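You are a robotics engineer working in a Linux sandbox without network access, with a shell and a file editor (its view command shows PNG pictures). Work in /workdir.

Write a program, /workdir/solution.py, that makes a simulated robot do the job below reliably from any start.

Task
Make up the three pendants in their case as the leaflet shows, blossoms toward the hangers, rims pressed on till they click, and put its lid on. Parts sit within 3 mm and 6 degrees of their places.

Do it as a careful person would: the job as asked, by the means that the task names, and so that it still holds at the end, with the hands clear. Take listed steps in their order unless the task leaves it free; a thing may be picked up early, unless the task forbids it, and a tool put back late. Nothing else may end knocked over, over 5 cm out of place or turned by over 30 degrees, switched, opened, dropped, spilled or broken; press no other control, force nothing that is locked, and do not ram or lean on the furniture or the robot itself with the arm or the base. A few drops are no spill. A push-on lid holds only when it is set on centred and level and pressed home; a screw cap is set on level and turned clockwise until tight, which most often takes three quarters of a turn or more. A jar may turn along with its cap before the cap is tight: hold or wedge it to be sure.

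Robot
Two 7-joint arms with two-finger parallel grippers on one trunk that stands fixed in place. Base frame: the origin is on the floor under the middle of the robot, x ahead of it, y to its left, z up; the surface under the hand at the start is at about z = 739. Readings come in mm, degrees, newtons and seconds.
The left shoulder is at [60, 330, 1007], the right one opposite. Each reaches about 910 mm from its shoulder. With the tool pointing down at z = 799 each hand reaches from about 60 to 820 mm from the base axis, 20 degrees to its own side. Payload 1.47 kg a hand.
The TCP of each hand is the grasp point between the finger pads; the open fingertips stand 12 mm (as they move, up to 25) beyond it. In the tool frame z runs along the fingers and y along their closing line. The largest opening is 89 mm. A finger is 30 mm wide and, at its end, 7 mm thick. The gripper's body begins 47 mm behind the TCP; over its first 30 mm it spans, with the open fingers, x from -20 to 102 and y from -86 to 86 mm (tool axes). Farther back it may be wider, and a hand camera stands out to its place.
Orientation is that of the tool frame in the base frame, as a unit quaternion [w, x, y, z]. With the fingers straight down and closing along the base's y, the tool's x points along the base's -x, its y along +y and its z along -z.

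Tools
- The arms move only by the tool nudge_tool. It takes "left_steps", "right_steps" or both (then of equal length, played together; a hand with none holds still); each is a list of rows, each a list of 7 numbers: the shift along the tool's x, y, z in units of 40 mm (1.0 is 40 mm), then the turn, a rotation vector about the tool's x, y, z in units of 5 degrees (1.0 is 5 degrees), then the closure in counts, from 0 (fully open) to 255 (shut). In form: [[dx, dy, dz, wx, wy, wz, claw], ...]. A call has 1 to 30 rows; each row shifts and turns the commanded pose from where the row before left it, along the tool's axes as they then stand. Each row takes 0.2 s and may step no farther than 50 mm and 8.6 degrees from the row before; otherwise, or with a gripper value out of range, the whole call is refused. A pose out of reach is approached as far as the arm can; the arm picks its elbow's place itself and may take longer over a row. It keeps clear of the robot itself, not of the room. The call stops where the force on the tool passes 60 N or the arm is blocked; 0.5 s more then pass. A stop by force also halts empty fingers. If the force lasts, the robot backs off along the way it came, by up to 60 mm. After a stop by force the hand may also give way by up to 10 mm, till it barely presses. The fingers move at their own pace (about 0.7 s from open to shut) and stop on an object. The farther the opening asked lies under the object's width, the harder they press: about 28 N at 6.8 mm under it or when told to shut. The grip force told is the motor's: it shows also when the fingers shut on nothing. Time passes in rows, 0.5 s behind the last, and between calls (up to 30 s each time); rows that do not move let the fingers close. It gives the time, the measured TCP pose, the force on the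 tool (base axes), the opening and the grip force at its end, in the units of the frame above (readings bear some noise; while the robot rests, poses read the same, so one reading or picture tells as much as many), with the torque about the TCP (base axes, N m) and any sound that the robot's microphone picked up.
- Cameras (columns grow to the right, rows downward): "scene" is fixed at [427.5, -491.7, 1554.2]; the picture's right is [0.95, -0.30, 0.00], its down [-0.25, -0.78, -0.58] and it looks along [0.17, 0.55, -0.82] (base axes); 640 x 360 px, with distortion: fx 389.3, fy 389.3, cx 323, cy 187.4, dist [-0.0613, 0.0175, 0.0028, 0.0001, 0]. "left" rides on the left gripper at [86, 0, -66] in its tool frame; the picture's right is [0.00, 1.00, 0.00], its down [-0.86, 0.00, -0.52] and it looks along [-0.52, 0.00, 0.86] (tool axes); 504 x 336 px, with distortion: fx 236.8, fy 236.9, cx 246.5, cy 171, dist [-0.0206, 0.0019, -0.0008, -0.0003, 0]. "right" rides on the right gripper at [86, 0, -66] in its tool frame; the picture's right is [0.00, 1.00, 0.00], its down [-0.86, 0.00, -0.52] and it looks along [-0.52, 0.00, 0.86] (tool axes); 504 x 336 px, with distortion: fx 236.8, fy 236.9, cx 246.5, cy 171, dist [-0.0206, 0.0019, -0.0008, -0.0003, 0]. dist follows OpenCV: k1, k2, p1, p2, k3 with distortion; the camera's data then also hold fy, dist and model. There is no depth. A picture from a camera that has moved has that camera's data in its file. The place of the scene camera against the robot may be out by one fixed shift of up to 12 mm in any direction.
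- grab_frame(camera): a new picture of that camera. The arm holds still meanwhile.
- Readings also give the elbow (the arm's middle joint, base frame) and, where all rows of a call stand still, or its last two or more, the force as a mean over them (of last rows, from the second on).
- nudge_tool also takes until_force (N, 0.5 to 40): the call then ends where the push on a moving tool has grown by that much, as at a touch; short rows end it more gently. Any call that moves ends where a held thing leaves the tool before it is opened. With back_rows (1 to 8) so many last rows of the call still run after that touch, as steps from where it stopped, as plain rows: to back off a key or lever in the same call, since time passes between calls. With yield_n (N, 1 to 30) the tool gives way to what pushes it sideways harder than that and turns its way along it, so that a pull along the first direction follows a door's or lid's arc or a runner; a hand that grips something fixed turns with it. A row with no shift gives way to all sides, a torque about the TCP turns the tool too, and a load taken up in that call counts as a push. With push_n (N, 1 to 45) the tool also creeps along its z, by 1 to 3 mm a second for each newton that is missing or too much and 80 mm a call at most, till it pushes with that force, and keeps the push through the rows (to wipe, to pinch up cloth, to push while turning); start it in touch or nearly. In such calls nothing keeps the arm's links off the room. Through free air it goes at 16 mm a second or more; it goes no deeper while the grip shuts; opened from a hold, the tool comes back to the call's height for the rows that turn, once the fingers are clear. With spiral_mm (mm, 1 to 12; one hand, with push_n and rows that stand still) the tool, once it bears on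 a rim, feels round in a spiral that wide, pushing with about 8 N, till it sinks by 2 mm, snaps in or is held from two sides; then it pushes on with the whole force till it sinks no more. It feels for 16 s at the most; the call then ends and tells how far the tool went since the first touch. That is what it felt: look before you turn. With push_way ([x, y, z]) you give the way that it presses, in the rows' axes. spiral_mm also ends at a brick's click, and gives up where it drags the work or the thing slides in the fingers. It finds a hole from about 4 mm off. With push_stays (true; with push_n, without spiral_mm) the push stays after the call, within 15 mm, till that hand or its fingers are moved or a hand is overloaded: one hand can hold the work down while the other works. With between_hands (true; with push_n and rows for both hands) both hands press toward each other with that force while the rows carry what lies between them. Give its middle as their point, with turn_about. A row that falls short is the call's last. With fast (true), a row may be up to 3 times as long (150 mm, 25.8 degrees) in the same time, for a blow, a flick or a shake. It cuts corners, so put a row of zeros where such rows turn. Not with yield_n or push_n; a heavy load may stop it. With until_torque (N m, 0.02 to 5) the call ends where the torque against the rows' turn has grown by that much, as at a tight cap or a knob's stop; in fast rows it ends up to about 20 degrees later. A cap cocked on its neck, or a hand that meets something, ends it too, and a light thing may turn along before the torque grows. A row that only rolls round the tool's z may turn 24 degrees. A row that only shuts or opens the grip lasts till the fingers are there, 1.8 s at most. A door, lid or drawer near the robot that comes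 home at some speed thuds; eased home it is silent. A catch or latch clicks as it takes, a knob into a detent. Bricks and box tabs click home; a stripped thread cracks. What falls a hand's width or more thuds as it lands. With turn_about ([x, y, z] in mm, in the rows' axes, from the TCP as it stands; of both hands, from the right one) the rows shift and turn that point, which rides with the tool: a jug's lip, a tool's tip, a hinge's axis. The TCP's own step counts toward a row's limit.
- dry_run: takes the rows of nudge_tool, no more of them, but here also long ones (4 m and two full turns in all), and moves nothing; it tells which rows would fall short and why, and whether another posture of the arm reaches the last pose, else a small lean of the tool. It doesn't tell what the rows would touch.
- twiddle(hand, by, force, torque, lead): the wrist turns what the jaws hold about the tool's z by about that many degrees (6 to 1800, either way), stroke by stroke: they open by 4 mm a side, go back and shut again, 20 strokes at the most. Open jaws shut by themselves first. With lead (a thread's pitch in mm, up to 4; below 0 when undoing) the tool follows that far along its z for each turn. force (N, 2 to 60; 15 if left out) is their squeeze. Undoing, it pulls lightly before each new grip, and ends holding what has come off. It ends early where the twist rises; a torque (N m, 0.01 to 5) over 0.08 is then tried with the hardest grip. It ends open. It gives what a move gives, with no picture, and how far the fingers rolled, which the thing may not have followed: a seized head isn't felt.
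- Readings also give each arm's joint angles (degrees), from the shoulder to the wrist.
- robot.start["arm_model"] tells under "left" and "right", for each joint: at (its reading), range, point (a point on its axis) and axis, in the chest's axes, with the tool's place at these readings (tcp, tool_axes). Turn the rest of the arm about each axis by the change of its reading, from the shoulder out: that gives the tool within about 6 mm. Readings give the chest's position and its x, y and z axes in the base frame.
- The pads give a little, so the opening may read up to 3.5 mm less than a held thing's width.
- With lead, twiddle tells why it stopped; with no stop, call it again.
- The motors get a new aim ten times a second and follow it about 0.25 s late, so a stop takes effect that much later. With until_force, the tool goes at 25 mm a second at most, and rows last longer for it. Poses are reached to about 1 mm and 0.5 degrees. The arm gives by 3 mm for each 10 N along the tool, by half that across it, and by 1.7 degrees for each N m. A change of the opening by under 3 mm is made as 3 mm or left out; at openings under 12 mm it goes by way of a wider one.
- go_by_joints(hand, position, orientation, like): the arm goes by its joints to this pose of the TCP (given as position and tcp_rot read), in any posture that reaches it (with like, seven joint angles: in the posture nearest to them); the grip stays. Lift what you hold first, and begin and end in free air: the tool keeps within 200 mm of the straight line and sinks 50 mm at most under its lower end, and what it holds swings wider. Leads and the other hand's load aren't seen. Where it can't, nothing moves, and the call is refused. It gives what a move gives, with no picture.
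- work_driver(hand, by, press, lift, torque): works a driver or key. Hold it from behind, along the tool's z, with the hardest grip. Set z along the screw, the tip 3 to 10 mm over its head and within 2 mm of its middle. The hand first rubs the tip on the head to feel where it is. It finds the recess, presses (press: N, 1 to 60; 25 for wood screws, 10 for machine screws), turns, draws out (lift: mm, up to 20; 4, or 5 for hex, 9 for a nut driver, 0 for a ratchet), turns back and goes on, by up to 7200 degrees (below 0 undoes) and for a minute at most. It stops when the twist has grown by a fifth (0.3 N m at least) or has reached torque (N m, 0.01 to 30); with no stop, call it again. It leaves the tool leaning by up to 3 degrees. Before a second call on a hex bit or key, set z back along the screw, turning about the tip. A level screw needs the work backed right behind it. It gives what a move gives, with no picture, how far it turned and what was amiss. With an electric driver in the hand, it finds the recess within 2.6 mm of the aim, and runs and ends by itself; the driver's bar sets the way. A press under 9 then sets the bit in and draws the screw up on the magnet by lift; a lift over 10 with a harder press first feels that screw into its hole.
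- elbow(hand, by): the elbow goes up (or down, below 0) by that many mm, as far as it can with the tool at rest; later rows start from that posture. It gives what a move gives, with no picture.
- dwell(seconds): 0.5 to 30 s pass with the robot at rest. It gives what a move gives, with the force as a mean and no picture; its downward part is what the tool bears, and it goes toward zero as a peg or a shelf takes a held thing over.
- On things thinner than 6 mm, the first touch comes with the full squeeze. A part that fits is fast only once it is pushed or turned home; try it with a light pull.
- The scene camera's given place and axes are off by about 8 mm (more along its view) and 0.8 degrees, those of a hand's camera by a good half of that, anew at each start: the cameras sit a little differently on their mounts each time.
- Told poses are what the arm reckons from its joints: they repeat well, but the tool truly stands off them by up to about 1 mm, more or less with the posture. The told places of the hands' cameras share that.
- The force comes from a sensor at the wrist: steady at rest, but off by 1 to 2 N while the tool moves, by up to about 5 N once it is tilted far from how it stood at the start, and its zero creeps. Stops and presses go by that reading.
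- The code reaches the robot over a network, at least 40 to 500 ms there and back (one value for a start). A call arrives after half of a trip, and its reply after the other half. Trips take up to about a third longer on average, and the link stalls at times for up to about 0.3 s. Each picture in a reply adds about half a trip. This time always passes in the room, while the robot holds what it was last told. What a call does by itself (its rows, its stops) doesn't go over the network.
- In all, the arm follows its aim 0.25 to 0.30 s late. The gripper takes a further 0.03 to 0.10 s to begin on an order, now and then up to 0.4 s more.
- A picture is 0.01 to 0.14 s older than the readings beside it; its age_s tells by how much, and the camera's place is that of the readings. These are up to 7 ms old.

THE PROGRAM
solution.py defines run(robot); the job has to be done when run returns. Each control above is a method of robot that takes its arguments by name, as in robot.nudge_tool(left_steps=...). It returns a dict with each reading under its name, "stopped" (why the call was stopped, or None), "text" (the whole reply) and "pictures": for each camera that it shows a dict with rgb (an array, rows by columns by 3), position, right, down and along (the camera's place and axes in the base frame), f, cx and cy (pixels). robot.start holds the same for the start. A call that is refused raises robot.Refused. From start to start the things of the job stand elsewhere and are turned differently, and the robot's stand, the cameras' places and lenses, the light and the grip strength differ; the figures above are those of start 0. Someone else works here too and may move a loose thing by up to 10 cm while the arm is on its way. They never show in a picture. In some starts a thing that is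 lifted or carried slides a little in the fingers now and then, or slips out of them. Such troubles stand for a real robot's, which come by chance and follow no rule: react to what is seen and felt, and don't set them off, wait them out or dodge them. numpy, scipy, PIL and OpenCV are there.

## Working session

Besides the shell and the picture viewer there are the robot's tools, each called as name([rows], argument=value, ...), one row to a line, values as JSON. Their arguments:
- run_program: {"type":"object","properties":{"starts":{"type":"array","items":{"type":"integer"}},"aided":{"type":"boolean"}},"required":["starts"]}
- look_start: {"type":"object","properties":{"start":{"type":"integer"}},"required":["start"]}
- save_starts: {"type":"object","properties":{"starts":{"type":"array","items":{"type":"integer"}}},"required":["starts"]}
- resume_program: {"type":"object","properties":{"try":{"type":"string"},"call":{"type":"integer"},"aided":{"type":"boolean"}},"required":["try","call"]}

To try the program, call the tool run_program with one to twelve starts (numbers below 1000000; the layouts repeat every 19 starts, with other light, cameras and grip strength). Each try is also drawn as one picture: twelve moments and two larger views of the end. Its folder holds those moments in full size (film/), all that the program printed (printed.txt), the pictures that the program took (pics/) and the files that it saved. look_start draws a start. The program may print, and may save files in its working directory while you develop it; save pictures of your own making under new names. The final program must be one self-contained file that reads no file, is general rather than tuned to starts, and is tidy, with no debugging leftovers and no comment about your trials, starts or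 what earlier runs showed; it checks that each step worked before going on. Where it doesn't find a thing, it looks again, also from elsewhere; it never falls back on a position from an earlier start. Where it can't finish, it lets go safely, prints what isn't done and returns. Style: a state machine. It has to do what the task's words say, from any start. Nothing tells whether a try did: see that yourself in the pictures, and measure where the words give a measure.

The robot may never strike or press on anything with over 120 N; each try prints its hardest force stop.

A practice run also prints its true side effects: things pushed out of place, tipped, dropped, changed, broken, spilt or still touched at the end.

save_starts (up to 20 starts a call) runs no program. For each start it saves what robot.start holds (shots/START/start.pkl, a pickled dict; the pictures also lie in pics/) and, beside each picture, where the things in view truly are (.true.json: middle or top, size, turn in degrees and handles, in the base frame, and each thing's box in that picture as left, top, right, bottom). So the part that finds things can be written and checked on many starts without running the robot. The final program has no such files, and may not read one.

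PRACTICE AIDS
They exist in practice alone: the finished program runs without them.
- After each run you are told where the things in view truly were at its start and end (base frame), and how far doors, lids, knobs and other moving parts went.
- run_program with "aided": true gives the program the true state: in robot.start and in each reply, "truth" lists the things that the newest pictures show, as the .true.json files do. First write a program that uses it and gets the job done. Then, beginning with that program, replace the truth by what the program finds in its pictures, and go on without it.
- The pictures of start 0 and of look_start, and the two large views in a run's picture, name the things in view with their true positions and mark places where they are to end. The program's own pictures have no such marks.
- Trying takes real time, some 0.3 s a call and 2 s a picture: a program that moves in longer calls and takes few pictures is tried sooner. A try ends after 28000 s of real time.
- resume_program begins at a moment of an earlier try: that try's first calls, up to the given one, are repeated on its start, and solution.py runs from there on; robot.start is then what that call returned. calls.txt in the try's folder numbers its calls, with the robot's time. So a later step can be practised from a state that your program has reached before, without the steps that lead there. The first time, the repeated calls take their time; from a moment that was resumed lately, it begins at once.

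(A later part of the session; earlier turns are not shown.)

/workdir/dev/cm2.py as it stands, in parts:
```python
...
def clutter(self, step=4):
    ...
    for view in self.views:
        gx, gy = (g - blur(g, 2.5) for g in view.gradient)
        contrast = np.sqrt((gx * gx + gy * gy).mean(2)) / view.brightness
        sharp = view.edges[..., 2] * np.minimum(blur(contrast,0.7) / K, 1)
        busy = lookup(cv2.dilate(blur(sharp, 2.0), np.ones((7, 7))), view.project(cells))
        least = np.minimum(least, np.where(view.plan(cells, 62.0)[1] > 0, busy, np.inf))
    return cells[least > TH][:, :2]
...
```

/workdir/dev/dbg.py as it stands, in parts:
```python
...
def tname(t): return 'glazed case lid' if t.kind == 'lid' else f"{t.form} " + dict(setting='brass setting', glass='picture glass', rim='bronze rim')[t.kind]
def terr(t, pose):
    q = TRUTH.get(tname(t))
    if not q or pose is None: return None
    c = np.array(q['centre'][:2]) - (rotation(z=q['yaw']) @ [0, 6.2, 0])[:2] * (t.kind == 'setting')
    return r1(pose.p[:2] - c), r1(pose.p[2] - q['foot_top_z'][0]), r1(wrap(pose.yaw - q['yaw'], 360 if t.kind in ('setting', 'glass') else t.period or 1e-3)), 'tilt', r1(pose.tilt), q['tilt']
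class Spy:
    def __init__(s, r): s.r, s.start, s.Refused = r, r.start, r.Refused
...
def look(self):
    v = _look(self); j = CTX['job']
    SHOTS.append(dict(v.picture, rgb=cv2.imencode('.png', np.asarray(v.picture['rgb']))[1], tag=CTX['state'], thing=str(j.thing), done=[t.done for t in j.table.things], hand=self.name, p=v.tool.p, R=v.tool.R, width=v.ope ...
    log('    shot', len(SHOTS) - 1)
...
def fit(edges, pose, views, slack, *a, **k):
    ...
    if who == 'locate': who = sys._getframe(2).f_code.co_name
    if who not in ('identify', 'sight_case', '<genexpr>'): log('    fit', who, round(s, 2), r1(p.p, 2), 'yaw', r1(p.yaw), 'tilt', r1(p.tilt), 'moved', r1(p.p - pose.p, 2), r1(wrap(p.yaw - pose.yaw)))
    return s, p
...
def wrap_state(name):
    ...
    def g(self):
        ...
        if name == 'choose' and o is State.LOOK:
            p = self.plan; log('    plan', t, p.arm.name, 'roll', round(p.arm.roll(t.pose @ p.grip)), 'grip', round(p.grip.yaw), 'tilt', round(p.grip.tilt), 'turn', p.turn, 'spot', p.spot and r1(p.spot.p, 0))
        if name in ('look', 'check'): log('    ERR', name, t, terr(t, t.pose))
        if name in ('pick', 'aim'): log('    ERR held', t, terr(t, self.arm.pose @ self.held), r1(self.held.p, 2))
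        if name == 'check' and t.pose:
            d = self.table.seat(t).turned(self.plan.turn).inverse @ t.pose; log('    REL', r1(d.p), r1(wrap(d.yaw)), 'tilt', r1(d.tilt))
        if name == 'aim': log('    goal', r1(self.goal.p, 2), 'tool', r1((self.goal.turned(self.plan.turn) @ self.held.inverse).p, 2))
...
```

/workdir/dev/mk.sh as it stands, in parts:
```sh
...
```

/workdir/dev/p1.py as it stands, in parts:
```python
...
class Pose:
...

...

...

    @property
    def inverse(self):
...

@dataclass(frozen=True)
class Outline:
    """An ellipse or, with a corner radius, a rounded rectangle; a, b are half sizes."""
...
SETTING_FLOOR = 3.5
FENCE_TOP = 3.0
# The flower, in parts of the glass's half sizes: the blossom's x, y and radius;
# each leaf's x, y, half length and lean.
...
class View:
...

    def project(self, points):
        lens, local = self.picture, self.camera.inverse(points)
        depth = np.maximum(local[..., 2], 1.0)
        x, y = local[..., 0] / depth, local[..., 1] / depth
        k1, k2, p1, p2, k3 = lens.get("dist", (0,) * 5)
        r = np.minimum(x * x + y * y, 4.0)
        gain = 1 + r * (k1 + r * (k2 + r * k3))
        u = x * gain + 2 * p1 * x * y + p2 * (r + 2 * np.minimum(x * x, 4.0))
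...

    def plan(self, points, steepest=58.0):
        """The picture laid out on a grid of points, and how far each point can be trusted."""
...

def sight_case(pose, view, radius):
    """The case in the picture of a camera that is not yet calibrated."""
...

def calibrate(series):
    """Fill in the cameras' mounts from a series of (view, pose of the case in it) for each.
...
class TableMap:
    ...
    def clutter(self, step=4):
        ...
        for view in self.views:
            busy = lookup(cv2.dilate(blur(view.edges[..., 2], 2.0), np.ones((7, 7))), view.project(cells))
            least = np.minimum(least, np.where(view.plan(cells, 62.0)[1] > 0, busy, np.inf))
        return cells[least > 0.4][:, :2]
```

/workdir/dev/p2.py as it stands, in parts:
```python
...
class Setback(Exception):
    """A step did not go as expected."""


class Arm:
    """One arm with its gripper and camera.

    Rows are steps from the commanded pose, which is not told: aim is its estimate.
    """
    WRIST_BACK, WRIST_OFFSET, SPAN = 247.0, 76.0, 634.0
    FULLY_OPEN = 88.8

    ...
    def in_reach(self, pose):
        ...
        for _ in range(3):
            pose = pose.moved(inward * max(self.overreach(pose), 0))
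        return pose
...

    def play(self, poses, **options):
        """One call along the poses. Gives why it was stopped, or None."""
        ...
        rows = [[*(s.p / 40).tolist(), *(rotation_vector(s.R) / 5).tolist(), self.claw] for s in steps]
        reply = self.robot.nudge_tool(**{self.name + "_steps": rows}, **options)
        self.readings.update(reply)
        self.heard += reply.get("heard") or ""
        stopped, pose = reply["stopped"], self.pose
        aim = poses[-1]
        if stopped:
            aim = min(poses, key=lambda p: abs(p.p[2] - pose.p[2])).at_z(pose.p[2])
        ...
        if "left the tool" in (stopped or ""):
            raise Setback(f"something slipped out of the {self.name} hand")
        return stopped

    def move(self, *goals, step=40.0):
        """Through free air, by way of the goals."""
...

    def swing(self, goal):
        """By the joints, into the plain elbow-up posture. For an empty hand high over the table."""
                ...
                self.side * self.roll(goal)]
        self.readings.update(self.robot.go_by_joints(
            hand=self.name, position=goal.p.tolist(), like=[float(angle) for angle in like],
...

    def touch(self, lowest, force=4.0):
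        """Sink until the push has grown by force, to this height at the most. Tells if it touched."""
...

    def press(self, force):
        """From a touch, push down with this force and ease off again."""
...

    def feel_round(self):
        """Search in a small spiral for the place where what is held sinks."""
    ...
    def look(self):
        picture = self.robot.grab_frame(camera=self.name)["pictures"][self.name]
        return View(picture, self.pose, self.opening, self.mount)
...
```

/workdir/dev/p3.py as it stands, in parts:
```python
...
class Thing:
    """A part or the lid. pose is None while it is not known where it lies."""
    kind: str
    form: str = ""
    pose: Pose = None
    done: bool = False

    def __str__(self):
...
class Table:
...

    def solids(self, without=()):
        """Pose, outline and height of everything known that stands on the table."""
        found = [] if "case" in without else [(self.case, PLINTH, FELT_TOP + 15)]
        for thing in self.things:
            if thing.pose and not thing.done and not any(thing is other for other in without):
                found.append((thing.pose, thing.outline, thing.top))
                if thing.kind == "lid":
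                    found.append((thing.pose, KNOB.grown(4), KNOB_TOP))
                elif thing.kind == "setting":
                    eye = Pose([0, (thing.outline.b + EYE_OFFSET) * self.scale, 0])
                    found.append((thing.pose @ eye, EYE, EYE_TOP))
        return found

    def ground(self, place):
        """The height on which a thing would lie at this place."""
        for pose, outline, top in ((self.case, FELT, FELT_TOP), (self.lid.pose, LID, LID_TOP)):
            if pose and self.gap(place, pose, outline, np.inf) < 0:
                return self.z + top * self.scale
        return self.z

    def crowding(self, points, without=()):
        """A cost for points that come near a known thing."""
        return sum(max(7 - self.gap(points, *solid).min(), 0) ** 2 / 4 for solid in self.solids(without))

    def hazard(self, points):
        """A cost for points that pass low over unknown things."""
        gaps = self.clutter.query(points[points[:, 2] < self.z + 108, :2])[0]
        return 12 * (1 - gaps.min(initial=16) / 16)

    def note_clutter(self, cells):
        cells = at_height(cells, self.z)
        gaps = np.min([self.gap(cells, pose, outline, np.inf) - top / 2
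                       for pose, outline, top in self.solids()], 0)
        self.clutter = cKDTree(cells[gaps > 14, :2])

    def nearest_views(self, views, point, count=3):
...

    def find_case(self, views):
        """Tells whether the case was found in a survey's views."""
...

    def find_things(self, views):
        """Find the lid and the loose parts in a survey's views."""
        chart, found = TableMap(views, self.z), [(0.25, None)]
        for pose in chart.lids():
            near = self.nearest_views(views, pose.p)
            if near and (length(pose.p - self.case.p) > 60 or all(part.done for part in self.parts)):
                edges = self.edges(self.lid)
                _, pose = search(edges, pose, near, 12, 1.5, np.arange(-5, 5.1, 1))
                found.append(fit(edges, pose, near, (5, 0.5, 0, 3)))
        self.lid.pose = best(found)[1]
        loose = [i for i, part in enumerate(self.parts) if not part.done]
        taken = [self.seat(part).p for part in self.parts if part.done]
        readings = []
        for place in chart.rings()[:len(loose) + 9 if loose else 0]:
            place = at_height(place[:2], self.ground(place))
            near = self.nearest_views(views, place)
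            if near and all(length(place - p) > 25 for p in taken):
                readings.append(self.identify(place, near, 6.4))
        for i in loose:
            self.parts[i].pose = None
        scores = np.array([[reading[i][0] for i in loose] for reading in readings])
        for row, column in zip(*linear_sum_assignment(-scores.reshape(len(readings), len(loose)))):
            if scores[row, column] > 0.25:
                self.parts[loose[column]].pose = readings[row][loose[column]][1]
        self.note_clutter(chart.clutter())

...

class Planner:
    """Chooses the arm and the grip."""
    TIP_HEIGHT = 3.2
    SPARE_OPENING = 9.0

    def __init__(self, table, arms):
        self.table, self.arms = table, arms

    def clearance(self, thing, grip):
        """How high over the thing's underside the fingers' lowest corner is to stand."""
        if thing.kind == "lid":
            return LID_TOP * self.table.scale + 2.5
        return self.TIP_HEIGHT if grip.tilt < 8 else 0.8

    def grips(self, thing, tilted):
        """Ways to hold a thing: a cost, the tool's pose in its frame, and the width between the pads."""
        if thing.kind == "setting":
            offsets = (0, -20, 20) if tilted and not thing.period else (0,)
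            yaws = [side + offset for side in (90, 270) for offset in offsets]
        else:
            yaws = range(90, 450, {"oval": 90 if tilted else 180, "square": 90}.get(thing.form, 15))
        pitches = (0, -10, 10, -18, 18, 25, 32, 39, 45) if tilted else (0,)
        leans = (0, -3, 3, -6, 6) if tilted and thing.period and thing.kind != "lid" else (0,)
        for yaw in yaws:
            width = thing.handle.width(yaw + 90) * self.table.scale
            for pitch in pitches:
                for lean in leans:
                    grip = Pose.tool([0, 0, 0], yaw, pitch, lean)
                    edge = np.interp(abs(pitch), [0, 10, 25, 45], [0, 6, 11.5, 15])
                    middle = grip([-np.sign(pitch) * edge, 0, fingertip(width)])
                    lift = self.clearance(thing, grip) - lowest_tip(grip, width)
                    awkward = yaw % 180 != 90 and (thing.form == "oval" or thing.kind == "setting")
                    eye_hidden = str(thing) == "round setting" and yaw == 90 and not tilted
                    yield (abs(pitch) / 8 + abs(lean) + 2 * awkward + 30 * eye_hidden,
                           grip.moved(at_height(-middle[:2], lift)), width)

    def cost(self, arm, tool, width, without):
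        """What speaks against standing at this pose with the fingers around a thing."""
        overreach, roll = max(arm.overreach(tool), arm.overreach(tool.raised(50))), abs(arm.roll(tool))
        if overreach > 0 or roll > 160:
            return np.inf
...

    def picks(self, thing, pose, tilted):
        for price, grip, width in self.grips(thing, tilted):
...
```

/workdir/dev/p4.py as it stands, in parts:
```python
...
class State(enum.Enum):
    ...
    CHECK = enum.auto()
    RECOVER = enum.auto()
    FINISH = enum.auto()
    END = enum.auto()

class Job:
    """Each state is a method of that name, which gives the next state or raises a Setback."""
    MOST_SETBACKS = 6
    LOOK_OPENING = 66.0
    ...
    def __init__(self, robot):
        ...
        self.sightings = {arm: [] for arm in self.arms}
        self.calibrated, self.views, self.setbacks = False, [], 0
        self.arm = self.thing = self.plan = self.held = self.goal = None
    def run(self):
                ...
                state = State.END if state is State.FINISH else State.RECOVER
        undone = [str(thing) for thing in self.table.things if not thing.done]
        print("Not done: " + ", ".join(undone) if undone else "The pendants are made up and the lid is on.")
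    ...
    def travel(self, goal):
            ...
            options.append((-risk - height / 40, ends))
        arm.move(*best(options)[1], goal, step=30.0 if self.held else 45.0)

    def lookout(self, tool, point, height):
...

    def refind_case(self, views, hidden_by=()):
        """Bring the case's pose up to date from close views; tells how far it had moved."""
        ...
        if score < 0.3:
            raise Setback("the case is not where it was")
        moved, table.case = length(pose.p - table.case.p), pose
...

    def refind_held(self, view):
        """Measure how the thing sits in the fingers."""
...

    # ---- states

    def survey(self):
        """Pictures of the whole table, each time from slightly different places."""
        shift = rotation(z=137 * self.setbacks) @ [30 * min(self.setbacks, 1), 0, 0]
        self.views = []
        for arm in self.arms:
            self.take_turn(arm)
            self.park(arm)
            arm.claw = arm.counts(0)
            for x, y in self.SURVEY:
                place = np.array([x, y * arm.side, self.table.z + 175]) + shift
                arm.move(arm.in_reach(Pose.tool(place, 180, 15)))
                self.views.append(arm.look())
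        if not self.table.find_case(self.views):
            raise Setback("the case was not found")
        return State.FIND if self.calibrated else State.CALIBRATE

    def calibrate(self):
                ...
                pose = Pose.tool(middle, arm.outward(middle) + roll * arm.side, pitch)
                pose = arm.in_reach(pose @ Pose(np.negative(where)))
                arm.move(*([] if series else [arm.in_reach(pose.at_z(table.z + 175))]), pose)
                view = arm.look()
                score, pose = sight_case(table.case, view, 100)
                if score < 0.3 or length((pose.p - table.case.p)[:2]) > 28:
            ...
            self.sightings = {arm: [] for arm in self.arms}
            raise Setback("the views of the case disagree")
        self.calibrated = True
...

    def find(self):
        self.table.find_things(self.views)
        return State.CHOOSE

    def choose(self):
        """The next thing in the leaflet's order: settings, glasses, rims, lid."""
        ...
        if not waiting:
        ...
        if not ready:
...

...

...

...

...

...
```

View /workdir/view/a.png

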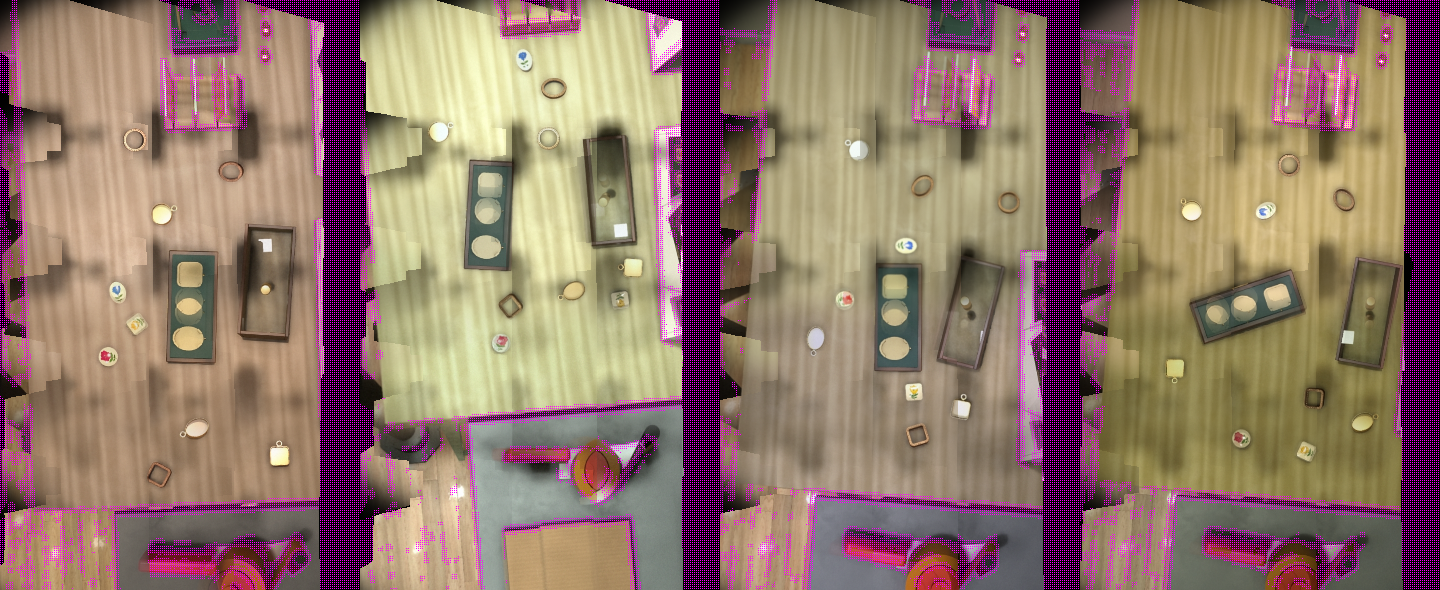

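```bash
cd /workdir/dev && cat > ed.py <<'E'
def rep(f,a,b,n=1):
    s=open(f).read(); assert s.count(a)==n,(f,s.count(a),a[:80]); open(f,'w').write(s.replace(a,b))
def between(f,a,b,new):
    s=open(f).read(); assert s.count(a)==1,(f,s.count(a),a); i=s.index(a); j=s.index(b,i+1) if b else len(s); open(f,'w').write(s[:i]+new+s[j:])
E
python - <<'E'
from ed import *
# ---------------- p1
rep('p1.py','''            busy = lookup(cv2.dilate(blur(view.edges[..., 2], 2.0), np.ones((7, 7))), view.project(cells))
''','''            gx, gy = (g - blur(g, 2.5) for g in view.gradient)
            contrast = blur(np.sqrt((gx * gx + gy * gy).mean(2)) / view.brightness, 0.7)
            sharp = view.edges[..., 2] * np.minimum(contrast / 0.04, 1)
            busy = lookup(cv2.dilate(blur(sharp, 2.0), np.ones((7, 7))), view.project(cells))
''')
rep('p1.py','cells[least > 0.4]','cells[least > 0.3]')
rep('p1.py','FENCE_TOP = 3.0\n','FENCE_TOP, PIN_TOP = 3.0, 7.0\n')
rep('p1.py','''def sight_case(pose''','''def roam(edges, pose, views, radius, heights, random):
    """Poses of any attitude around a pose at which a model fits well, best first.

    Many random poses climb in the pictures' blurred edges, which are sharpened step by step.
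    """
    a, b = np.abs(edges[:, :2]).max(0)
    swing = 1 / np.array([b, a, max(a, b) / 2])
    edges = edges[random.permutation(len(edges))[:90]]
    model = np.float32([edges[:, :3], edges[:, 3:6], np.cross([0, 0, 1], edges[:, 3:6])])

    def rate(states, fields):
        turns = (pose.R @ Rotation.from_euler("XYZ", states[:, 3:]).as_matrix()).astype(np.float32)
        points, normals, tangents = model[:, None] @ turns.transpose(0, 2, 1)
        points += states[:, None, :3]
        return sum(view.follow(field, points, normals, tangents, edges[:, 6])
                   for view, field in zip(views, fields))
    places = random.uniform([-radius, -radius, heights[0]], [radius, radius, heights[1]], (30000, 3))
    states = np.c_[places + at_height(pose.p[:2], 0), random.normal(0, [6, 6, 10], places.shape) * swing]
    for sigma, count, tries in ((3.0, 600, 40), (1.8, 200, 60), (0.9, 60, 100)):
        fields = [blur(view.edges[..., :2] * view.free()[..., None], sigma) for view in views]
        scores = np.concatenate([rate(some, fields) for some in np.array_split(states, 30)])
        order = np.argsort(-scores)[:count]
        states, scores = states[order], scores[order]
        for _ in range(tries):
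            trials = states + random.normal(0, 0.4 * sigma, states.shape) * np.r_[1, 1, 2, 2 * swing]
            rated = rate(trials, fields)
            states[rated > scores] = trials[rated > scores]
            scores = np.maximum(rated, scores)
    return [Pose(state[:3], pose.R @ Rotation.from_euler("XYZ", state[3:]).as_matrix())
            for state in states[np.argsort(-scores)]]


def sight_case(pose''')
rep('p1.py','''    def project(self, points):
        lens, local = self.picture, self.camera.inverse(points)
        depth = np.maximum(local[..., 2], 1.0)
''','''    def project(self, points):
        return self.pixels(self.camera.inverse(points))

    def pixels(self, local):
        """Where points that are given in the camera's frame show."""
        lens, depth = self.picture, np.maximum(local[..., 2], 1.0)
''')
rep('p1.py','''    def plan(self, points, steepest''','''    def follow(self, field, points, normals, tangents, sides):
        """How well an edge field follows a model, for many poses of its samples at once."""
        camera = self.camera
        axes, rays = np.float32(camera.R), points - np.float32(camera.p)
        seen = sides * np.einsum("nmk,nmk->nm", rays, normals) <= 0
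        local, way = rays @ axes, tangents @ axes
        x, y = (way[..., k] * local[..., 2] - local[..., k] * way[..., 2] for k in (0, 1))
        found = lookup(field, self.pixels(local))
        along = (found[..., 0] * (y * y - x * x) - found[..., 1] * 2 * x * y) / (x * x + y * y + 1e-6)
        return (along * seen).sum(1) / (seen.sum(1) + 1)

    def plan(self, points, steepest''')
# ---------------- p2
rep('p2.py','''    """A step did not go as expected."""
''','''    """A step did not go as expected."""


class Slip(Setback):
    """What was held has left the fingers."""


class Missing(Setback):
    """Something has to be looked for all over the table."""
''')
rep('p2.py','''raise Setback(f"something slipped''','''raise Slip(f"something slipped''')
rep('p2.py','''        reply = self.robot.nudge_tool(**{self.name + "_steps": rows}, **options)
        self.readings.update(reply)
        self.heard += reply.get("heard") or ""
        stopped, pose = reply["stopped"], self.pose
        aim = poses[-1]
''','''        stopped = self.note(self.robot.nudge_tool(**{self.name + "_steps": rows}, **options))["stopped"]
        aim, pose = poses[-1], self.pose
''')
rep('p2.py','''    def play(self, poses''','''    def note(self, reply):
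        self.readings.update(reply)
        self.heard += reply.get("heard") or ""
        return reply

    def play(self, poses''')
between('p2.py','    def move(self','    def swing','''    def move(self, *goals, step=40.0, leeway=8.0):
        """Through free air, by way of the goals; the arm may fall short by leeway."""
        def filled(corners):
            return [pose for ends in zip([self.aim] + corners, corners) for pose in self.line(*ends, step)]
        poses = filled([self.in_reach(pose) for pose in filled(list(goals))[:-1]] + [goals[-1]] * 3)
        while poses:
            stretch, poses = poses[:30], poses[30:]
            stopped = self.play(stretch)
            miss = self.aim.inverse @ stretch[-1]
            if stopped or length(miss.p) > leeway or length(rotation_vector(miss.R)) > leeway / 2:
                raise Setback(f"the {self.name} arm did not get there ({stopped or 'fell short'})")
            poses = filled(poses)

''')
rep('p2.py','self.readings.update(self.robot.go_by_joints(','self.note(self.robot.go_by_joints(')
between('p2.py','    def touch(self','    @property','''    def touch(self, goal, force=4.0):
        """Sink toward a pose until the push has grown by force. Tells if it touched."""
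        step = max(length(goal.p - self.aim.p) / 29, 1.0)
        return bool(self.play(self.line(self.aim, goal, step), until_force=force))

''')
rep('p2.py','''self.robot.grab_frame(camera=self.name)["pictures"]''','''self.note(self.robot.grab_frame(camera=self.name))["pictures"]''')
rep('p2.py','''inward * max(self.overreach(pose), 0))''','''inward * 1.2 * max(self.overreach(pose), 0))''')
# ---------------- p3
rep('p3.py','''    """A part or the lid. pose is None while it is not known where it lies."""
    kind: str
    form: str = ""
    pose: Pose = None
    done: bool = False
''','''    """A part or the lid. pose is None while it is not known where it lies;
    last is where the fingers had it, or went for it, last."""
    kind: str
    form: str = ""
    pose: Pose = None
    last: Pose = None
    clicked: bool = False
    done: bool = False
''')
between('p3.py','    def solids(self','    def hazard','''    def solids(self, without=()):
        """Pose, outline and height of everything known that stands on the table."""
        def eye(setting):
            return Pose([0, (setting.outline.b + EYE_OFFSET) * self.scale, 0])
        found = []
        if "case" not in without:
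            found += [(self.case, PLINTH, PLINTH_TOP), (self.case, FELT, FELT_TOP)]
            for setting in self.parts[:3]:
                found += [(self.seat(setting), SHAPES[setting.form].grown(MAT_BORDER), FENCE_TOP),
                          (self.seat(setting) @ eye(setting), EYE_HOLE, PIN_TOP)]
        for thing in self.things:
            pose = self.seat(thing) if thing.done else thing.pose
            if pose and thing not in without and not (thing.done and "case" in without):
                found.append((pose, thing.outline, thing.top))
                if thing.kind == "lid":
                    found.append((pose, KNOB.grown(4), KNOB_TOP))
                elif thing.kind == "setting":
                    found.append((pose @ eye(thing), EYE, EYE_TOP))
        return found

    def lies_flat(self, pose):
        return pose.tilt < 5 and pose.p[2] < self.z + 2.5

    def in_seat(self, thing, pose):
        off = self.seat(thing).inverse @ pose
        turn = wrap(off.yaw, thing.period or 1e-6) if thing.kind in ("rim", "lid") else off.yaw
        return length(off.p[:2]) < 2.5 and abs(off.p[2]) < 2.0 and abs(turn) < 4.5 and off.tilt < 4.5

    def crowding(self, points, without=()):
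        """A cost for points that come near a known thing, and more if they enter it."""
        gaps = np.array([self.gap(points, *solid).min() for solid in self.solids(without)])
        return (np.maximum(7 - gaps, 0) ** 2 / 4 + 20 * np.maximum(1 - gaps, 0)).sum()

''')
rep('p3.py','''@dataclass
class Thing''','''@dataclass(eq=False)
class Thing''')
rep('p3.py','''        gaps = np.min([self.gap(cells, pose, outline, np.inf) - top / 2
                       for pose, outline, top in self.solids()], 0)
        self.clutter = cKDTree(cells[gaps > 14, :2])
''','''        self.clutter = cKDTree(cells[self.room(cells) > 22, :2])
''')
rep('p3.py','''    def lies_flat(self''','''    def room(self, places, without=()):
        """How far places on the table are from the nearest known thing."""
        return np.min([self.gap(places, pose, outline, np.inf) for pose, outline, _ in self.solids(without)], 0)

    def lies_flat(self''')
rep('p3.py','''    def find_case(self''','''    def hunt(self, thing, views, radius, random):
        """Search for a thing in any attitude, around where it was last. Gives a score and its pose."""
        plain = scaled(lid_edges(False) if thing is self.lid else part_edges(thing.kind, SHAPES[thing.form]),
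                       self.scale)
        start = Pose.level(thing.last.p, thing.last.yaw)
        found = [(0.0, None)]
        for pose in roam(plain, start, views, radius, (self.z - 2, self.z + 38), random)[:20]:
            found.append(fit(plain, pose, views, (3, 3, 10, 10 if thing.period else 0)))
        _, pose = self.read_marks(thing, best(found)[1], views)
        return fit(self.edges(thing, thing is self.lid), pose, views, (1, 1, 3, 5 * thing.has_heading))

    def find_case(self''')
between('p3.py','    def find_things','        self.note_clutter','''    def find_things(self, views):
        """Find the lid and the parts that lie on the bare table in a survey's views."""
        chart, found = TableMap(views, self.z), [(0.25, None)]
        for pose in chart.lids():
            near = self.nearest_views(views, pose.p)
            if near and length(pose.p - self.case.p) > 60:
                edges = self.edges(self.lid)
                _, pose = search(edges, pose, near, 12, 1.5, np.arange(-5, 5.1, 1))
                found.append(fit(edges, pose, near, (5, 0.5, 0, 3)))
        self.lid.pose = best(found)[1]
        loose, readings = [i for i, part in enumerate(self.parts) if not part.done], []
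        places = [place for place in chart.rings() if self.gap(place, self.case, PLINTH, np.inf) > 8]
        for place in places[:len(loose) + 6 if loose else 0]:
            near = self.nearest_views(views, place)
            if near:
                readings.append(self.identify(place, near, 6.4))
        for i in loose:
            self.parts[i].pose = None
        scores = np.array([[reading[i][0] for i in loose] for reading in readings])
        for row, column in zip(*linear_sum_assignment(-scores.reshape(len(readings), len(loose)))):
            part = self.parts[loose[column]]
            if scores[row, column] > (0.45 if part.last else 0.25):
                part.pose = readings[row][loose[column]][1]
''')
between('p3.py','class Planner','    def picks','''class Planner:
    """Chooses the arm and the grip."""
    SPARE_OPENING = 9.0

    def __init__(self, table, arms):
        self.table, self.arms = table, arms

    def floor(self, thing, grip):
        """How high over the thing's underside the open fingers come to rest."""
        over_eye = thing.kind == "setting" and abs(wrap(grip.yaw, 180)) < 60
        return (LID_TOP if thing.kind == "lid" else EYE_TOP * over_eye) * self.table.scale

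    def grips(self, thing, pitches, heights, any_side):
        """Ways to hold a thing: a cost, the tool's pose in its frame, and the width between the pads.

        heights: how far over its underside the fingers' lowest corner may stand.
        """
        step = {"oval": 90, "square": 90}.get(thing.form, 15)
        across = thing.kind == "setting" or thing.form == "oval"
        for yaw in range(90, 450, 180 if across and not any_side else step):
            width = thing.handle.width(yaw + 90) * self.table.scale
            eye_hidden = str(thing) == "round setting" and yaw == 90 and not any_side
            price = 30 * eye_hidden + 4 * across * (abs(wrap(yaw, 180)) < 70)
            for pitch in pitches:
                grip = Pose.tool([0, 0, 0], yaw, pitch)
                edge = np.interp(abs(pitch), [0, 10, 25, 45], [0, 6, 11.5, 15])
                middle = grip([-np.sign(pitch) * edge, 0, fingertip(width)])
                grip = grip.moved(at_height(-middle[:2], -lowest_tip(grip, width)))
                lowest = self.floor(thing, grip) + (2.5 if thing.kind == "lid" else 0.6)
                for height in {max(height, lowest) for height in heights}:
                    yield price + abs(pitch) / 8 + (height - lowest) ** 2 / 2 * any_side, grip.raised(height), width

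    def cost(self, arm, tool, width, without):
        """What speaks against standing at this pose with the fingers around a thing."""
        overreach, roll = max(arm.overreach(tool), arm.overreach(tool.raised(50))), abs(arm.roll(tool))
        if overreach > 0 or roll > 160:
            return np.inf
        points = tool(hand_points(width + self.SPARE_OPENING))
        heights = points[:, 2] - self.table.z
        low = 3 * max(25 - heights[48:].min(), 0) + 30 * max(-0.5 - heights.min(), 0)
        points = np.r_[points, tool(hand_points(width)[:48:6])]
        return (max(overreach + 30, 0) / 10 + roll / 100 + max(roll - 120, 0) / 8 + low + tool.tilt / 20
                + self.table.crowding(points, without) + self.table.hazard(points))

''')
between('p3.py','    def picks',None,'''    def picks(self, thing, pose, grips):
        """The plans for taking a thing at this pose, with their costs, cheapest first."""
        found = [(price + self.cost(arm, pose @ grip, width, [thing]), Plan(arm, grip, width))
                 for price, grip, width in grips for arm in self.arms]
        return sorted((entry for entry in found if entry[0] < np.inf), key=lambda entry: entry[0])

    def direct(self, thing, pose):
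        """The cheapest way from this pose straight to the seat, with its cost."""
        turns = range(0, 360, thing.period or 30) if thing.kind in ("rim", "lid") else [0]
        grips = self.grips(thing, self.PITCHES if thing.kind == "lid" else [0], [FENCE_TOP + 0.2], False)
        seat, found = self.table.seat(thing), [(-np.inf, None)]
        for cost, plan in self.picks(thing, pose, grips):
            if cost < -best(found)[0]:
                found += [(-cost - self.cost(plan.arm, seat.turned(t) @ plan.grip, plan.width, [thing, "case"]),
                           Plan(plan.arm, plan.grip, plan.width, t)) for t in turns]
        score, plan = best(found)
        return -score, plan

    def free_spots(self, thing):
        """Places on the bare table, with nothing unknown between them and the case; the best first."""
        table = self.table
        spots = at_height(grid(np.arange(380, 720, 20), np.arange(-240, 241, 20)), table.z).reshape(-1, 3)
        ways = np.linspace(table.case.p, spots, 20)[..., :2]
        room = np.minimum(table.room(spots, [thing]), table.clutter.query(ways)[0].min(0) + 10) - thing.outline.a
        far = np.max([length(spots - arm.shoulder) for arm in self.arms], 0)
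        merit = np.minimum(room, 45) - np.maximum(far - 690, 0) / 4 - length(spots - thing.pose.p) / 100
        return spots[np.argsort(-merit - 5 * np.minimum(room, 5))[:4]]

    def fetch(self, thing):
        """The cheapest way to a spot on the table from which the thing can go to its seat."""
        heights = [0.8] if self.table.lies_flat(thing.pose) else [1.5, 3.3, 5.2]
        picks = self.picks(thing, thing.pose, self.grips(thing, self.PITCHES, heights, True))
        found = [(-np.inf, None)]
        for cost, plan in picks[:1]:
            for place in self.free_spots(thing):
                for roll in (0, -35, 35, -70, 70, -105, 105):
                    spot = Pose.level(place, plan.arm.outward(place) + roll - plan.grip.yaw)
                    more = self.cost(plan.arm, spot @ plan.grip, plan.width, [thing])
                    if cost + more < -best(found)[0]:
                        found.append((-cost - more - min(self.direct(thing, spot)[0], 100),
                                      Plan(plan.arm, plan.grip, plan.width, spot=spot)))
        score, plan = best(found)
        return -score, plan

    def choose(self, thing):
        """What does not lie flat and handy on the table is first put there."""
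        cost, plan = self.direct(thing, thing.pose) if self.table.lies_flat(thing.pose) else (np.inf, None)
        if cost > 20:
            other_cost, other = self.fetch(thing)
            if other_cost + 12 < cost:
                plan = other
        if plan is None:
            raise Setback(f"the {thing} is out of reach")
        return plan
''')
rep('p3.py','''    SPARE_OPENING = 9.0
''','''    SPARE_OPENING = 9.0
    PITCHES = (0, -10, 10, -18, 18, 25, 32, 39, 45)
''')
# ---------------- p4
rep('p4.py','''    RECOVER = enum.auto()
''','''    RECOVER = enum.auto()
    HUNT = enum.auto()
''')
rep('p4.py','MOST_SETBACKS = 6','MOST_SETBACKS = 20')
between('p4.py','        self.calibrated, self.views','        undone =','''        self.calibrated = self.surveyed = False
        self.views, self.setbacks, self.random = [], [], np.random.default_rng(0)
        self.arm = self.thing = self.plan = self.held = self.goal = None

    def run(self):
        state = State.SURVEY
        while state is not State.END:
            try:
                state = getattr(self, state.name.lower())()
            except (Setback, self.robot.Refused) as setback:
                print(f"{state.name.lower()}: {setback}")
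                self.setbacks.append(setback)
                hopeless = state is State.FINISH or len(self.setbacks) > self.MOST_SETBACKS + 3
                state = State.END if hopeless else State.RECOVER
''')
rep('p4.py','''        arm.move(*best(options)[1], goal, step=30.0 if self.held else 45.0)
''','''        arm.move(*best(options)[1], goal, step=30.0 if self.held else 45.0, leeway=20.0)
''')
between('p4.py','    def refind_case','    def refind_held','''    def look_from(self, *poses):
        self.arm.move(*map(self.arm.in_reach, poses), leeway=50.0)
        return self.arm.look()

    def refind_case(self, views, hidden_by=()):
        """Bring the case's pose up to date from close views; tells whether they show it."""
        table = self.table
        edges, hidden = scaled(case_edges(), table.scale), table.placed_bodies() + list(hidden_by)
        found = []
        for radius, step, turns in ((10, 1.0, np.arange(-5, 5.1)), (104, 1.6, (0,))):
            _, pose = search(edges, table.case.at_z(table.z), views, radius, step, turns, hidden_by)
            score, pose = fit(edges, pose, views, (3, 0.5, 0, 2), hidden_by=hidden)
            found.append((score - 0.08 * len(found), pose))
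        score, pose = best(found)
        if score > 0.27:
            table.case = pose
        return score > 0.27

''')
rep('p4.py','''    # ---- states
''','''    def needs_pressing(self):
        """Whether the thing is a rim that has not been heard to click yet."""
        for arm in self.arms:
            self.thing.clicked |= "snap" in arm.heard
            arm.heard = ""
        return self.thing.kind == "rim" and not self.thing.clicked

    # ---- states
''')
between('p4.py','    def survey','    def calibrate','''    def survey(self):
        """Pictures of the whole table, each time from slightly different places."""
        shift = at_height(self.random.uniform(-25, 25, 2), 0) * bool(self.setbacks)
        self.views = []
        for arm in self.arms:
            self.take_turn(arm)
            self.park(arm)
            arm.claw = arm.counts(0)
            for x, y in self.SURVEY:
                place = np.array([x, y * arm.side, self.table.z + 175]) + shift
                self.views.append(self.look_from(Pose.tool(place, 180, 15)))
        if not self.table.find_case(self.views):
            raise Missing("the case was not found")
        return State.FIND if self.calibrated else State.CALIBRATE

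''')
rep('p4.py','''                pose = arm.in_reach(pose @ Pose(np.negative(where)))
                arm.move(*([] if series else [arm.in_reach(pose.at_z(table.z + 175))]), pose)
                view = arm.look()
''','''                pose = pose @ Pose(np.negative(where))
                view = self.look_from(*([] if series else [pose.at_z(table.z + 175)]), pose)
''')
rep('p4.py','raise Setback("the case is not where it was")','raise Missing("the case is not where it was")')
rep('p4.py','raise Setback("the views','raise Missing("the views')
between('p4.py','    def find(self','    def aim','''    def find(self):
        self.table.find_things(self.views)
        self.surveyed = True
        return State.CHOOSE

    def choose(self):
        """First what has gone astray, then the next thing in the leaflet's order."""
        waiting = [thing for thing in self.table.things if not thing.done]
        if not waiting or len(self.setbacks) >= self.MOST_SETBACKS:
            return State.FINISH
        if not self.surveyed:
            return State.SURVEY
        astray = [t for t in waiting if t.last and not (t.pose and self.table.lies_flat(t.pose))]
        ready = astray or [t for t in waiting if t.kind == waiting[0].kind and t.pose]
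        if not ready:
            raise Missing(f"the {waiting[0]} was not found")
        self.thing = ready[len(self.setbacks) // 3 % len(ready)]
        if not self.thing.pose:
            return State.HUNT
        self.plan = self.planner.choose(self.thing)
        return State.LOOK

    def look(self):
        """A close look at the thing, from over its grip."""
        table, thing, plan = self.table, self.thing, self.plan
        self.take_turn(plan.arm)
        self.arm.claw = self.arm.counts(self.LOOK_OPENING)
        top = table.body(thing, thing.pose)[:, 2].max()
        height = max(table.z + 55, top + (55 if thing is table.lid else 25))
        self.travel(self.lookout(thing.pose @ plan.grip, thing.pose.p, height))
        view, expected = self.arm.look(), thing.pose
        if not table.lies_flat(expected):
            score, pose = table.locate(thing, expected, [view], 2.1, (1.5, 0.7, 1, 2), thing is table.lid)
        elif thing is table.lid:
            score, pose = table.locate(thing, expected, [view], 6.3, (3, 0.3, 0, 3))
        else:
            readings = table.identify(expected.p, [view], 4.8)
            score, pose = readings[table.parts.index(thing)]
            rival, seen, its_pose = best((s, part, p) for part, (s, p) in zip(table.parts, readings)
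                                         if part is thing or not part.last)
            if seen is not thing and rival > 0.3 and not thing.last:
                thing.pose, seen.pose = seen.pose, its_pose
                self.setbacks.append(Setback(f"the {seen} was taken for the {thing}"))
                return State.CHOOSE
            _, pose = table.locate(thing, pose, [view], 0.7, (1, 0.3, 0, 6))
        if score < 0.28:
            raise Setback(f"the {thing} is not where it was")
        if thing.kind in ("rim", "lid"):
            turn = (expected.inverse @ pose).yaw
            pose = pose.turned(wrap(turn, thing.period or 1e-6) - turn)
        thing.pose = pose
        if abs(wrap(pose.yaw - expected.yaw)) > 15:
            self.setbacks.append(Setback(f"the {thing} lies turned"))
            return State.CHOOSE
        return State.PICK

    def pick(self):
        """On the bare table the height is found by touch, elsewhere the pictures tell it."""
        table, thing, plan, arm = self.table, self.thing, self.plan, self.arm
        tool, opening = thing.pose @ plan.grip, plan.width + Planner.SPARE_OPENING
        up, thing.last = thing.pose.R[:, 2], thing.pose
        spare = lowest_tip(plan.grip, opening) - self.planner.floor(thing, plan.grip)
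        arm.claw = arm.counts(opening)
        over = tool.moved(up * ((KNOB_TOP - LID_TOP if thing is table.lid else thing.top) + 4.5 - spare))
        arm.move(over.at_z(max(arm.aim.p[2] - 15, over.p[2])), over, step=20.0)
        flat = table.lies_flat(thing.pose)
        touched = arm.touch(tool.raised(-spare - 3.5) if flat else tool)
        error = (arm.pose.p - tool.p) @ up + spare * flat
        if error > 3.5:
            raise Setback(f"the fingers met something over the {thing}")
        arm.move(tool.moved(up * (error if flat else (error + 1) * touched)))
        arm.grip(0)
        if abs(arm.opening - plan.width) > (6.0 if plan.spot else 3.5):
            raise Setback(f"the fingers did not close on the {thing}")
        self.held = arm.pose.inverse @ thing.pose
        self.held = self.held.moved([0, -self.held.p[1], 0])
        arm.move(arm.aim.moved(up * 6), arm.aim.moved(up * 6).raised(14), step=8.0)
        if plan.spot:
            return State.SET_DOWN
        self.refind_held(arm.look())
        return State.AIM

    def set_down(self):
        """Leave the thing on the table, where it can be taken with a better grip."""
        arm, tool = self.arm, self.plan.spot @ self.held.inverse
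        self.travel(tool.raised(20))
        arm.move(tool.raised(12), step=10.0)
        arm.touch(tool.raised(-4))
        pose = arm.pose @ self.held
        self.thing.pose = self.thing.last = Pose.level([*pose.p[:2], self.table.z], pose.yaw)
        self.release()
        return State.CHOOSE

''')
rep('p4.py','''            if self.refind_case([view], hidden) < 10:
                break
''','''            if not self.refind_case([view], hidden):
                raise Missing("the case is not where it was")
            if length(table.seat(thing).p - seat.p) < 10:
                break
''')
between('p4.py','        arm.heard = ""\n        arm.move','    def finish','''        arm.move(over.at_z(arm.aim.p[2]), over.raised(4), over, step=15.0)
        arm.touch(tool.raised(-4))
        arm.press(8)
        if arm.pose.p[2] > proud:
            arm.feel_round()
        elif self.needs_pressing() or thing.kind == "lid":
            arm.press(25 if thing.kind == "rim" else 15)
        thing.last = self.goal
        self.release()
        return State.PRESS if self.needs_pressing() else State.CHECK

    def press(self):
        """Press a rim home with both fingertips, the second time more briskly."""
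        table, thing, plan = self.table, self.thing, self.plan
        self.take_turn(plan.arm)
        arm, opening = self.arm, plan.width - 10
        tool = Pose.tool(thing.last([0, 0, thing.top * table.scale + fingertip(opening)]),
                         (table.seat(thing).turned(plan.turn) @ plan.grip).yaw)
        arm.claw = arm.counts(opening)
        for step in (2.0, 5.0):
            arm.move(tool.raised(max(arm.aim.p[2] - tool.p[2], 10)), tool.raised(7), step=10.0)
            arm.touch(tool.raised(-4))
            arm.press(40, step)
            arm.lift(20)
            if not self.needs_pressing():
                return State.CHECK
        raise Setback(f"the {thing} did not click")

    def check(self):
        """See from two sides that the thing sits in its place."""
        table, thing, arm = self.table, self.thing, self.arm
        arm.claw = arm.counts(self.LOOK_OPENING)
        middle = self.lookout(arm.aim, thing.last.p, table.z + (95 if thing is table.lid else 62))
        views = [self.look_from(middle @ Pose([0, side, 0])) for side in (-32, 32)]
        self.refind_case(views, [] if thing is table.lid else [table.body(thing, thing.last)])
        seat = table.seat(thing).turned(self.plan.turn)
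        score, thing.pose = table.locate(thing, seat, views, 2.8, (2, 2, 3, 8), seated=True)
        if score < 0.3 or not table.in_seat(thing, thing.pose):
            raise Setback(f"the {thing} does not seem to sit in its place")
        thing.done = True
        return State.CHOOSE

    def recover(self):
        """Get clear. What is still held goes back on the table, what is not has to be looked for."""
        arm, thing, setback = self.arm, self.thing, self.setbacks[-1]
        if isinstance(setback, Missing) or not (thing and thing.last):
            self.surveyed = False
        if self.held:
            thing.last = arm.pose @ self.held
            if arm.opening > 8 and not isinstance(setback, Slip):
                if not self.plan.spot:
                    self.plan.spot = thing.pose
                    arm.lift(24)
                    return State.SET_DOWN
                arm.touch(arm.aim.raised(self.table.z - thing.last.p[2]))
        if thing and not thing.done:
            thing.pose = None
        self.release()
        return State.CHOOSE

    def hunt(self):
        """Look from all round at the place where a thing was lost."""
        table, thing, place = self.table, self.thing, self.thing.last.p
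        self.take_turn(min(self.arms, key=lambda arm: length(arm.shoulder - place) - 60 * (arm is self.arm)))
        arm, views = self.arm, []
        arm.claw = arm.counts(self.LOOK_OPENING)
        tall = thing is table.lid or table.clutter.query(place[:2])[0] < 110
        for roll in np.array([-105, -35, 35, 105]) * np.copysign(1, -arm.roll(arm.aim)):
            tool = Pose.tool(place, arm.outward(place) + roll + self.random.uniform(-10, 10), 12)
            self.travel(self.lookout(tool, place, table.z + (110 if tall else 70)))
            views.append(arm.look())
        if table.gap(place, table.case, PLINTH, np.inf) < 30:
            self.refind_case(views)
        score, pose = table.hunt(thing, views, 60, self.random)
        if score < 0.35:
            raise Missing(f"the {thing} is not where it was lost")
        if table.lies_flat(pose):
            pose = Pose.level([*pose.p[:2], table.z], pose.yaw)
        thing.pose = pose
        if table.in_seat(thing, pose):
            thing.last = Pose(pose.p)
            if self.needs_pressing():
                return State.PRESS
            thing.done = True
        return State.CHOOSE

''')
between('p2.py','    def press(self','    def feel_round','''    def press(self, force, step=2.0):
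        """From a touch, push down with this force and ease off again."""
        start, way = self.aim, self.pressing_way
        poses = [start.moved(way * depth) for depth in np.arange(step, 8 + 1.3 * force, step)]
        if not self.play(poses, until_force=force):
            self.aim = poses[-1]
            self.play(poses[::-6] + [start] * 2)

''')
E
./mk.sh && python t8.py
```

```text
built
0 os L1 | rs L3 | ss L1 | og R1 | rg L1 | sg L0 | or R1 | rr R0 | sr L1 | l L3 t10 0.4
1 os L6 | rs R1 | ss L99 t10 F r1 | og L1 | rg L2 | sg R1 | or R0 | rr R0 | sr L1 | l R4 t18 0.4
2 os R2 | rs R0 | ss R99 t18 F r-17 | og R1 | rg L1 | sg R99 t18 F r-35 | or R0 | rr R0 | sr R0 | l R0 0.6
3 os R0 | rs L1 | ss R0 | og R1 | rg L1 | sg L1 | or R0 | rr R0 | sr L1 | l R2 t10 0.4
4 os L0 | rs R35 F r-1 | ss R2 | og L3 | rg L1 | sg L1 | or R1 | rr R0 | sr L99 t18 F r33 | l R3 t10 0.7
5 os L99 t39 F r-61 | rs R0 | ss L1 | og L1 | rg R1 | sg L1 | or R99 F r-57 | rr L0 | sr L1 | l R6 t25 0.5
6 os L1 | rs L1 | ss L3 | og R1 | rg L2 | sg L1 | or R1 | rr R0 | sr L1 | l R2 t10 0.4
7 os R1 | rs R5 | ss L1 | og R3 | rg L0 | sg L1 | or R1 | rr R99 t18 F r1 | sr L0 | l L4 t18 0.5
8 os L2 | rs R99 t10 F r-5 | ss L99 t18 F r-70 | og R1 | rg R3 | sg L99 F r1 | or L1 | rr R0 | sr R0 | l R7 t32 0.6
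9 os L4 | rs R4 | ss R99 F r-71 | og R4 | rg R0 | sg L1 | or R1 | rr R0 | sr L1 | l L6 t25 0.4
10 os L99 t18 F r-19 | rs L2 | ss R1 | og R4 | rg L1 | sg L1 | or R3 | rr R0 | sr L0 | l L9 t32 0.3
11 os L3 | rs R1 | ss L3 | og R1 | rg L1 | sg L1 | or R1 | rr R3 | sr L1 | l R5 t18 0.3
12 os L1 | rs L4 | ss L1 | og L1 | rg R3 | sg L1 | or R0 | rr R0 | sr L1 | l L4 t10 0.2
13 os L1 | rs L1 | ss L4 | og R2 | rg L1 | sg L1 | or R5 | rr R0 | sr R0 | l R5 t18 0.3
14 os L1 | rs L1 | ss L3 | og R4 | rg L99 t32 F r7 | sg L1 | or R1 | rr R0 | sr L1 | l R5 t18 0.6
15 os L1 | rs L1 | ss L2 | og R0 | rg L0 | sg R0 | or R1 | rr R0 | sr R0 | l L4 t18 0.3
16 os L0 | rs R3 | ss L1 | og R1 | rg R0 | sg R2 | or R1 | rr R0 | sr L0 | l R4 t18 0.3
17 os L1 | rs L1 | ss R0 | og R4 | rg L1 | sg L3 | or R0 | rr R0 | sr L1 | l R2 t10 0.3
18 os L0 | rs L1 | ss L99 t32 F r-55 | og R99 F r42 | rg L1 | sg L1 | or L3 | rr L0 | sr L1 | l L5 t18 0.5
```

```bash
cd /workdir/dev && python - <<'E'
from ed import *
rep('p3.py','''        step = {"oval": 90, "square": 90}.get(thing.form, 15)
        across = thing.kind == "setting" or thing.form == "oval"
''','''        across = thing.kind == "setting" or thing.form == "oval"
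        step = 90 if across or thing.form == "square" else 15
''')
rep('dbg.py',"held=j.held and (j.held.p, j.held.R),","held=j.held and (j.held.p, j.held.R), last=j.thing and j.thing.last and (j.thing.last.p, j.thing.last.R), poses=[t.pose and (t.pose.p, t.pose.R) for t in j.table.things],")
between('dbg.py','def terr','class Spy','''def terr(t, pose):
    q = TRUTH.get(tname(t))
    if not q or pose is None: return None
    d = pose([0, 6.2 * (t.kind == 'setting'), q['size'][2] / 2]) - q['centre']
    return r1(d[:2]), r1(d[2] if q['tilt'] > 2 else pose.p[2] - q['foot_top_z'][0]), r1(wrap(pose.yaw - q['yaw'], 360 if t.kind in ('setting', 'glass') else t.period or 1e-3)), 'tilt', r1(pose.tilt), q['tilt']
''')
rep('dbg.py',"if name in ('look', 'check'):","if name in ('look', 'check', 'hunt'):")
rep('dbg.py',"        if name == 'check' and t.pose:\n","        if name == 'hunt': log('    HUNT', t, 'h', r1(t.pose.p[2] - self.table.z), 'in case', r1(self.table.case.inverse(t.pose.p)), 'from last', r1(length((t.pose.p - t.last.p)[:2])), 'done', t.done)\n        if name == 'check' and t.pose:\n")
rep('dbg.py',"if who not in ('identify', 'sight_case', '<genexpr>'):","if who not in ('identify', 'sight_case', '<genexpr>') and slack[2] < 10:")
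rep('dbg.py',"'tilt', round(p.grip.tilt), 'turn'","'tilt', round(p.grip.tilt), 'h', r1(lowest_tip(p.grip, p.width)), 'cost', r1(self.planner.cost(p.arm, t.pose @ p.grip, p.width, [t])), 'turn'")
E
cat > inject.py <<'E'


DROPS = {}; _ins = Job.insert; _ga = Spy.__getattr__
def ga(s, n):
    f = _ga(s, n)
    def g(**k):
        if CTX.get('drop'):
            CTX['drop'] = False
            for r in (k.get('left_steps') or k['right_steps'])[-3:]: r[6] = max(0, 255 - int(255 * (CTX['job'].arm.opening + 14) / 88.8))
        return f(**k)
    return g
Spy.__getattr__ = ga
def insert(self):
    t, arm, tb = self.thing, self.arm, self.table
    g = CTX.setdefault('rng', np.random.default_rng(int(abs(tb.z * 1000 + tb.scale * 1e5))))
    if str(t) in DROPS: return _ins(self)
    DROPS[str(t)] = 1
    tool = self.goal.turned(self.plan.turn) @ self.held.inverse
    if g.random() < 0.35: to = tool.moved([*g.normal(0, 4, 2), g.uniform(14, 28)]); arm.move(to.at_z(arm.aim.p[2]))
    else: to = arm.in_reach(tool.moved([*g.uniform(-55, 55, 2), 0]).at_z(arm.aim.p[2]))
    CTX['drop'] = True; w = arm.opening
    try: arm.move(to, step=25.0)
    finally: arm.claw = arm.counts(w + 14); log('DROP', t)
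    raise Slip('injected')
Job.insert = insert
E
./mk.sh inject.py
```

```text
built
```

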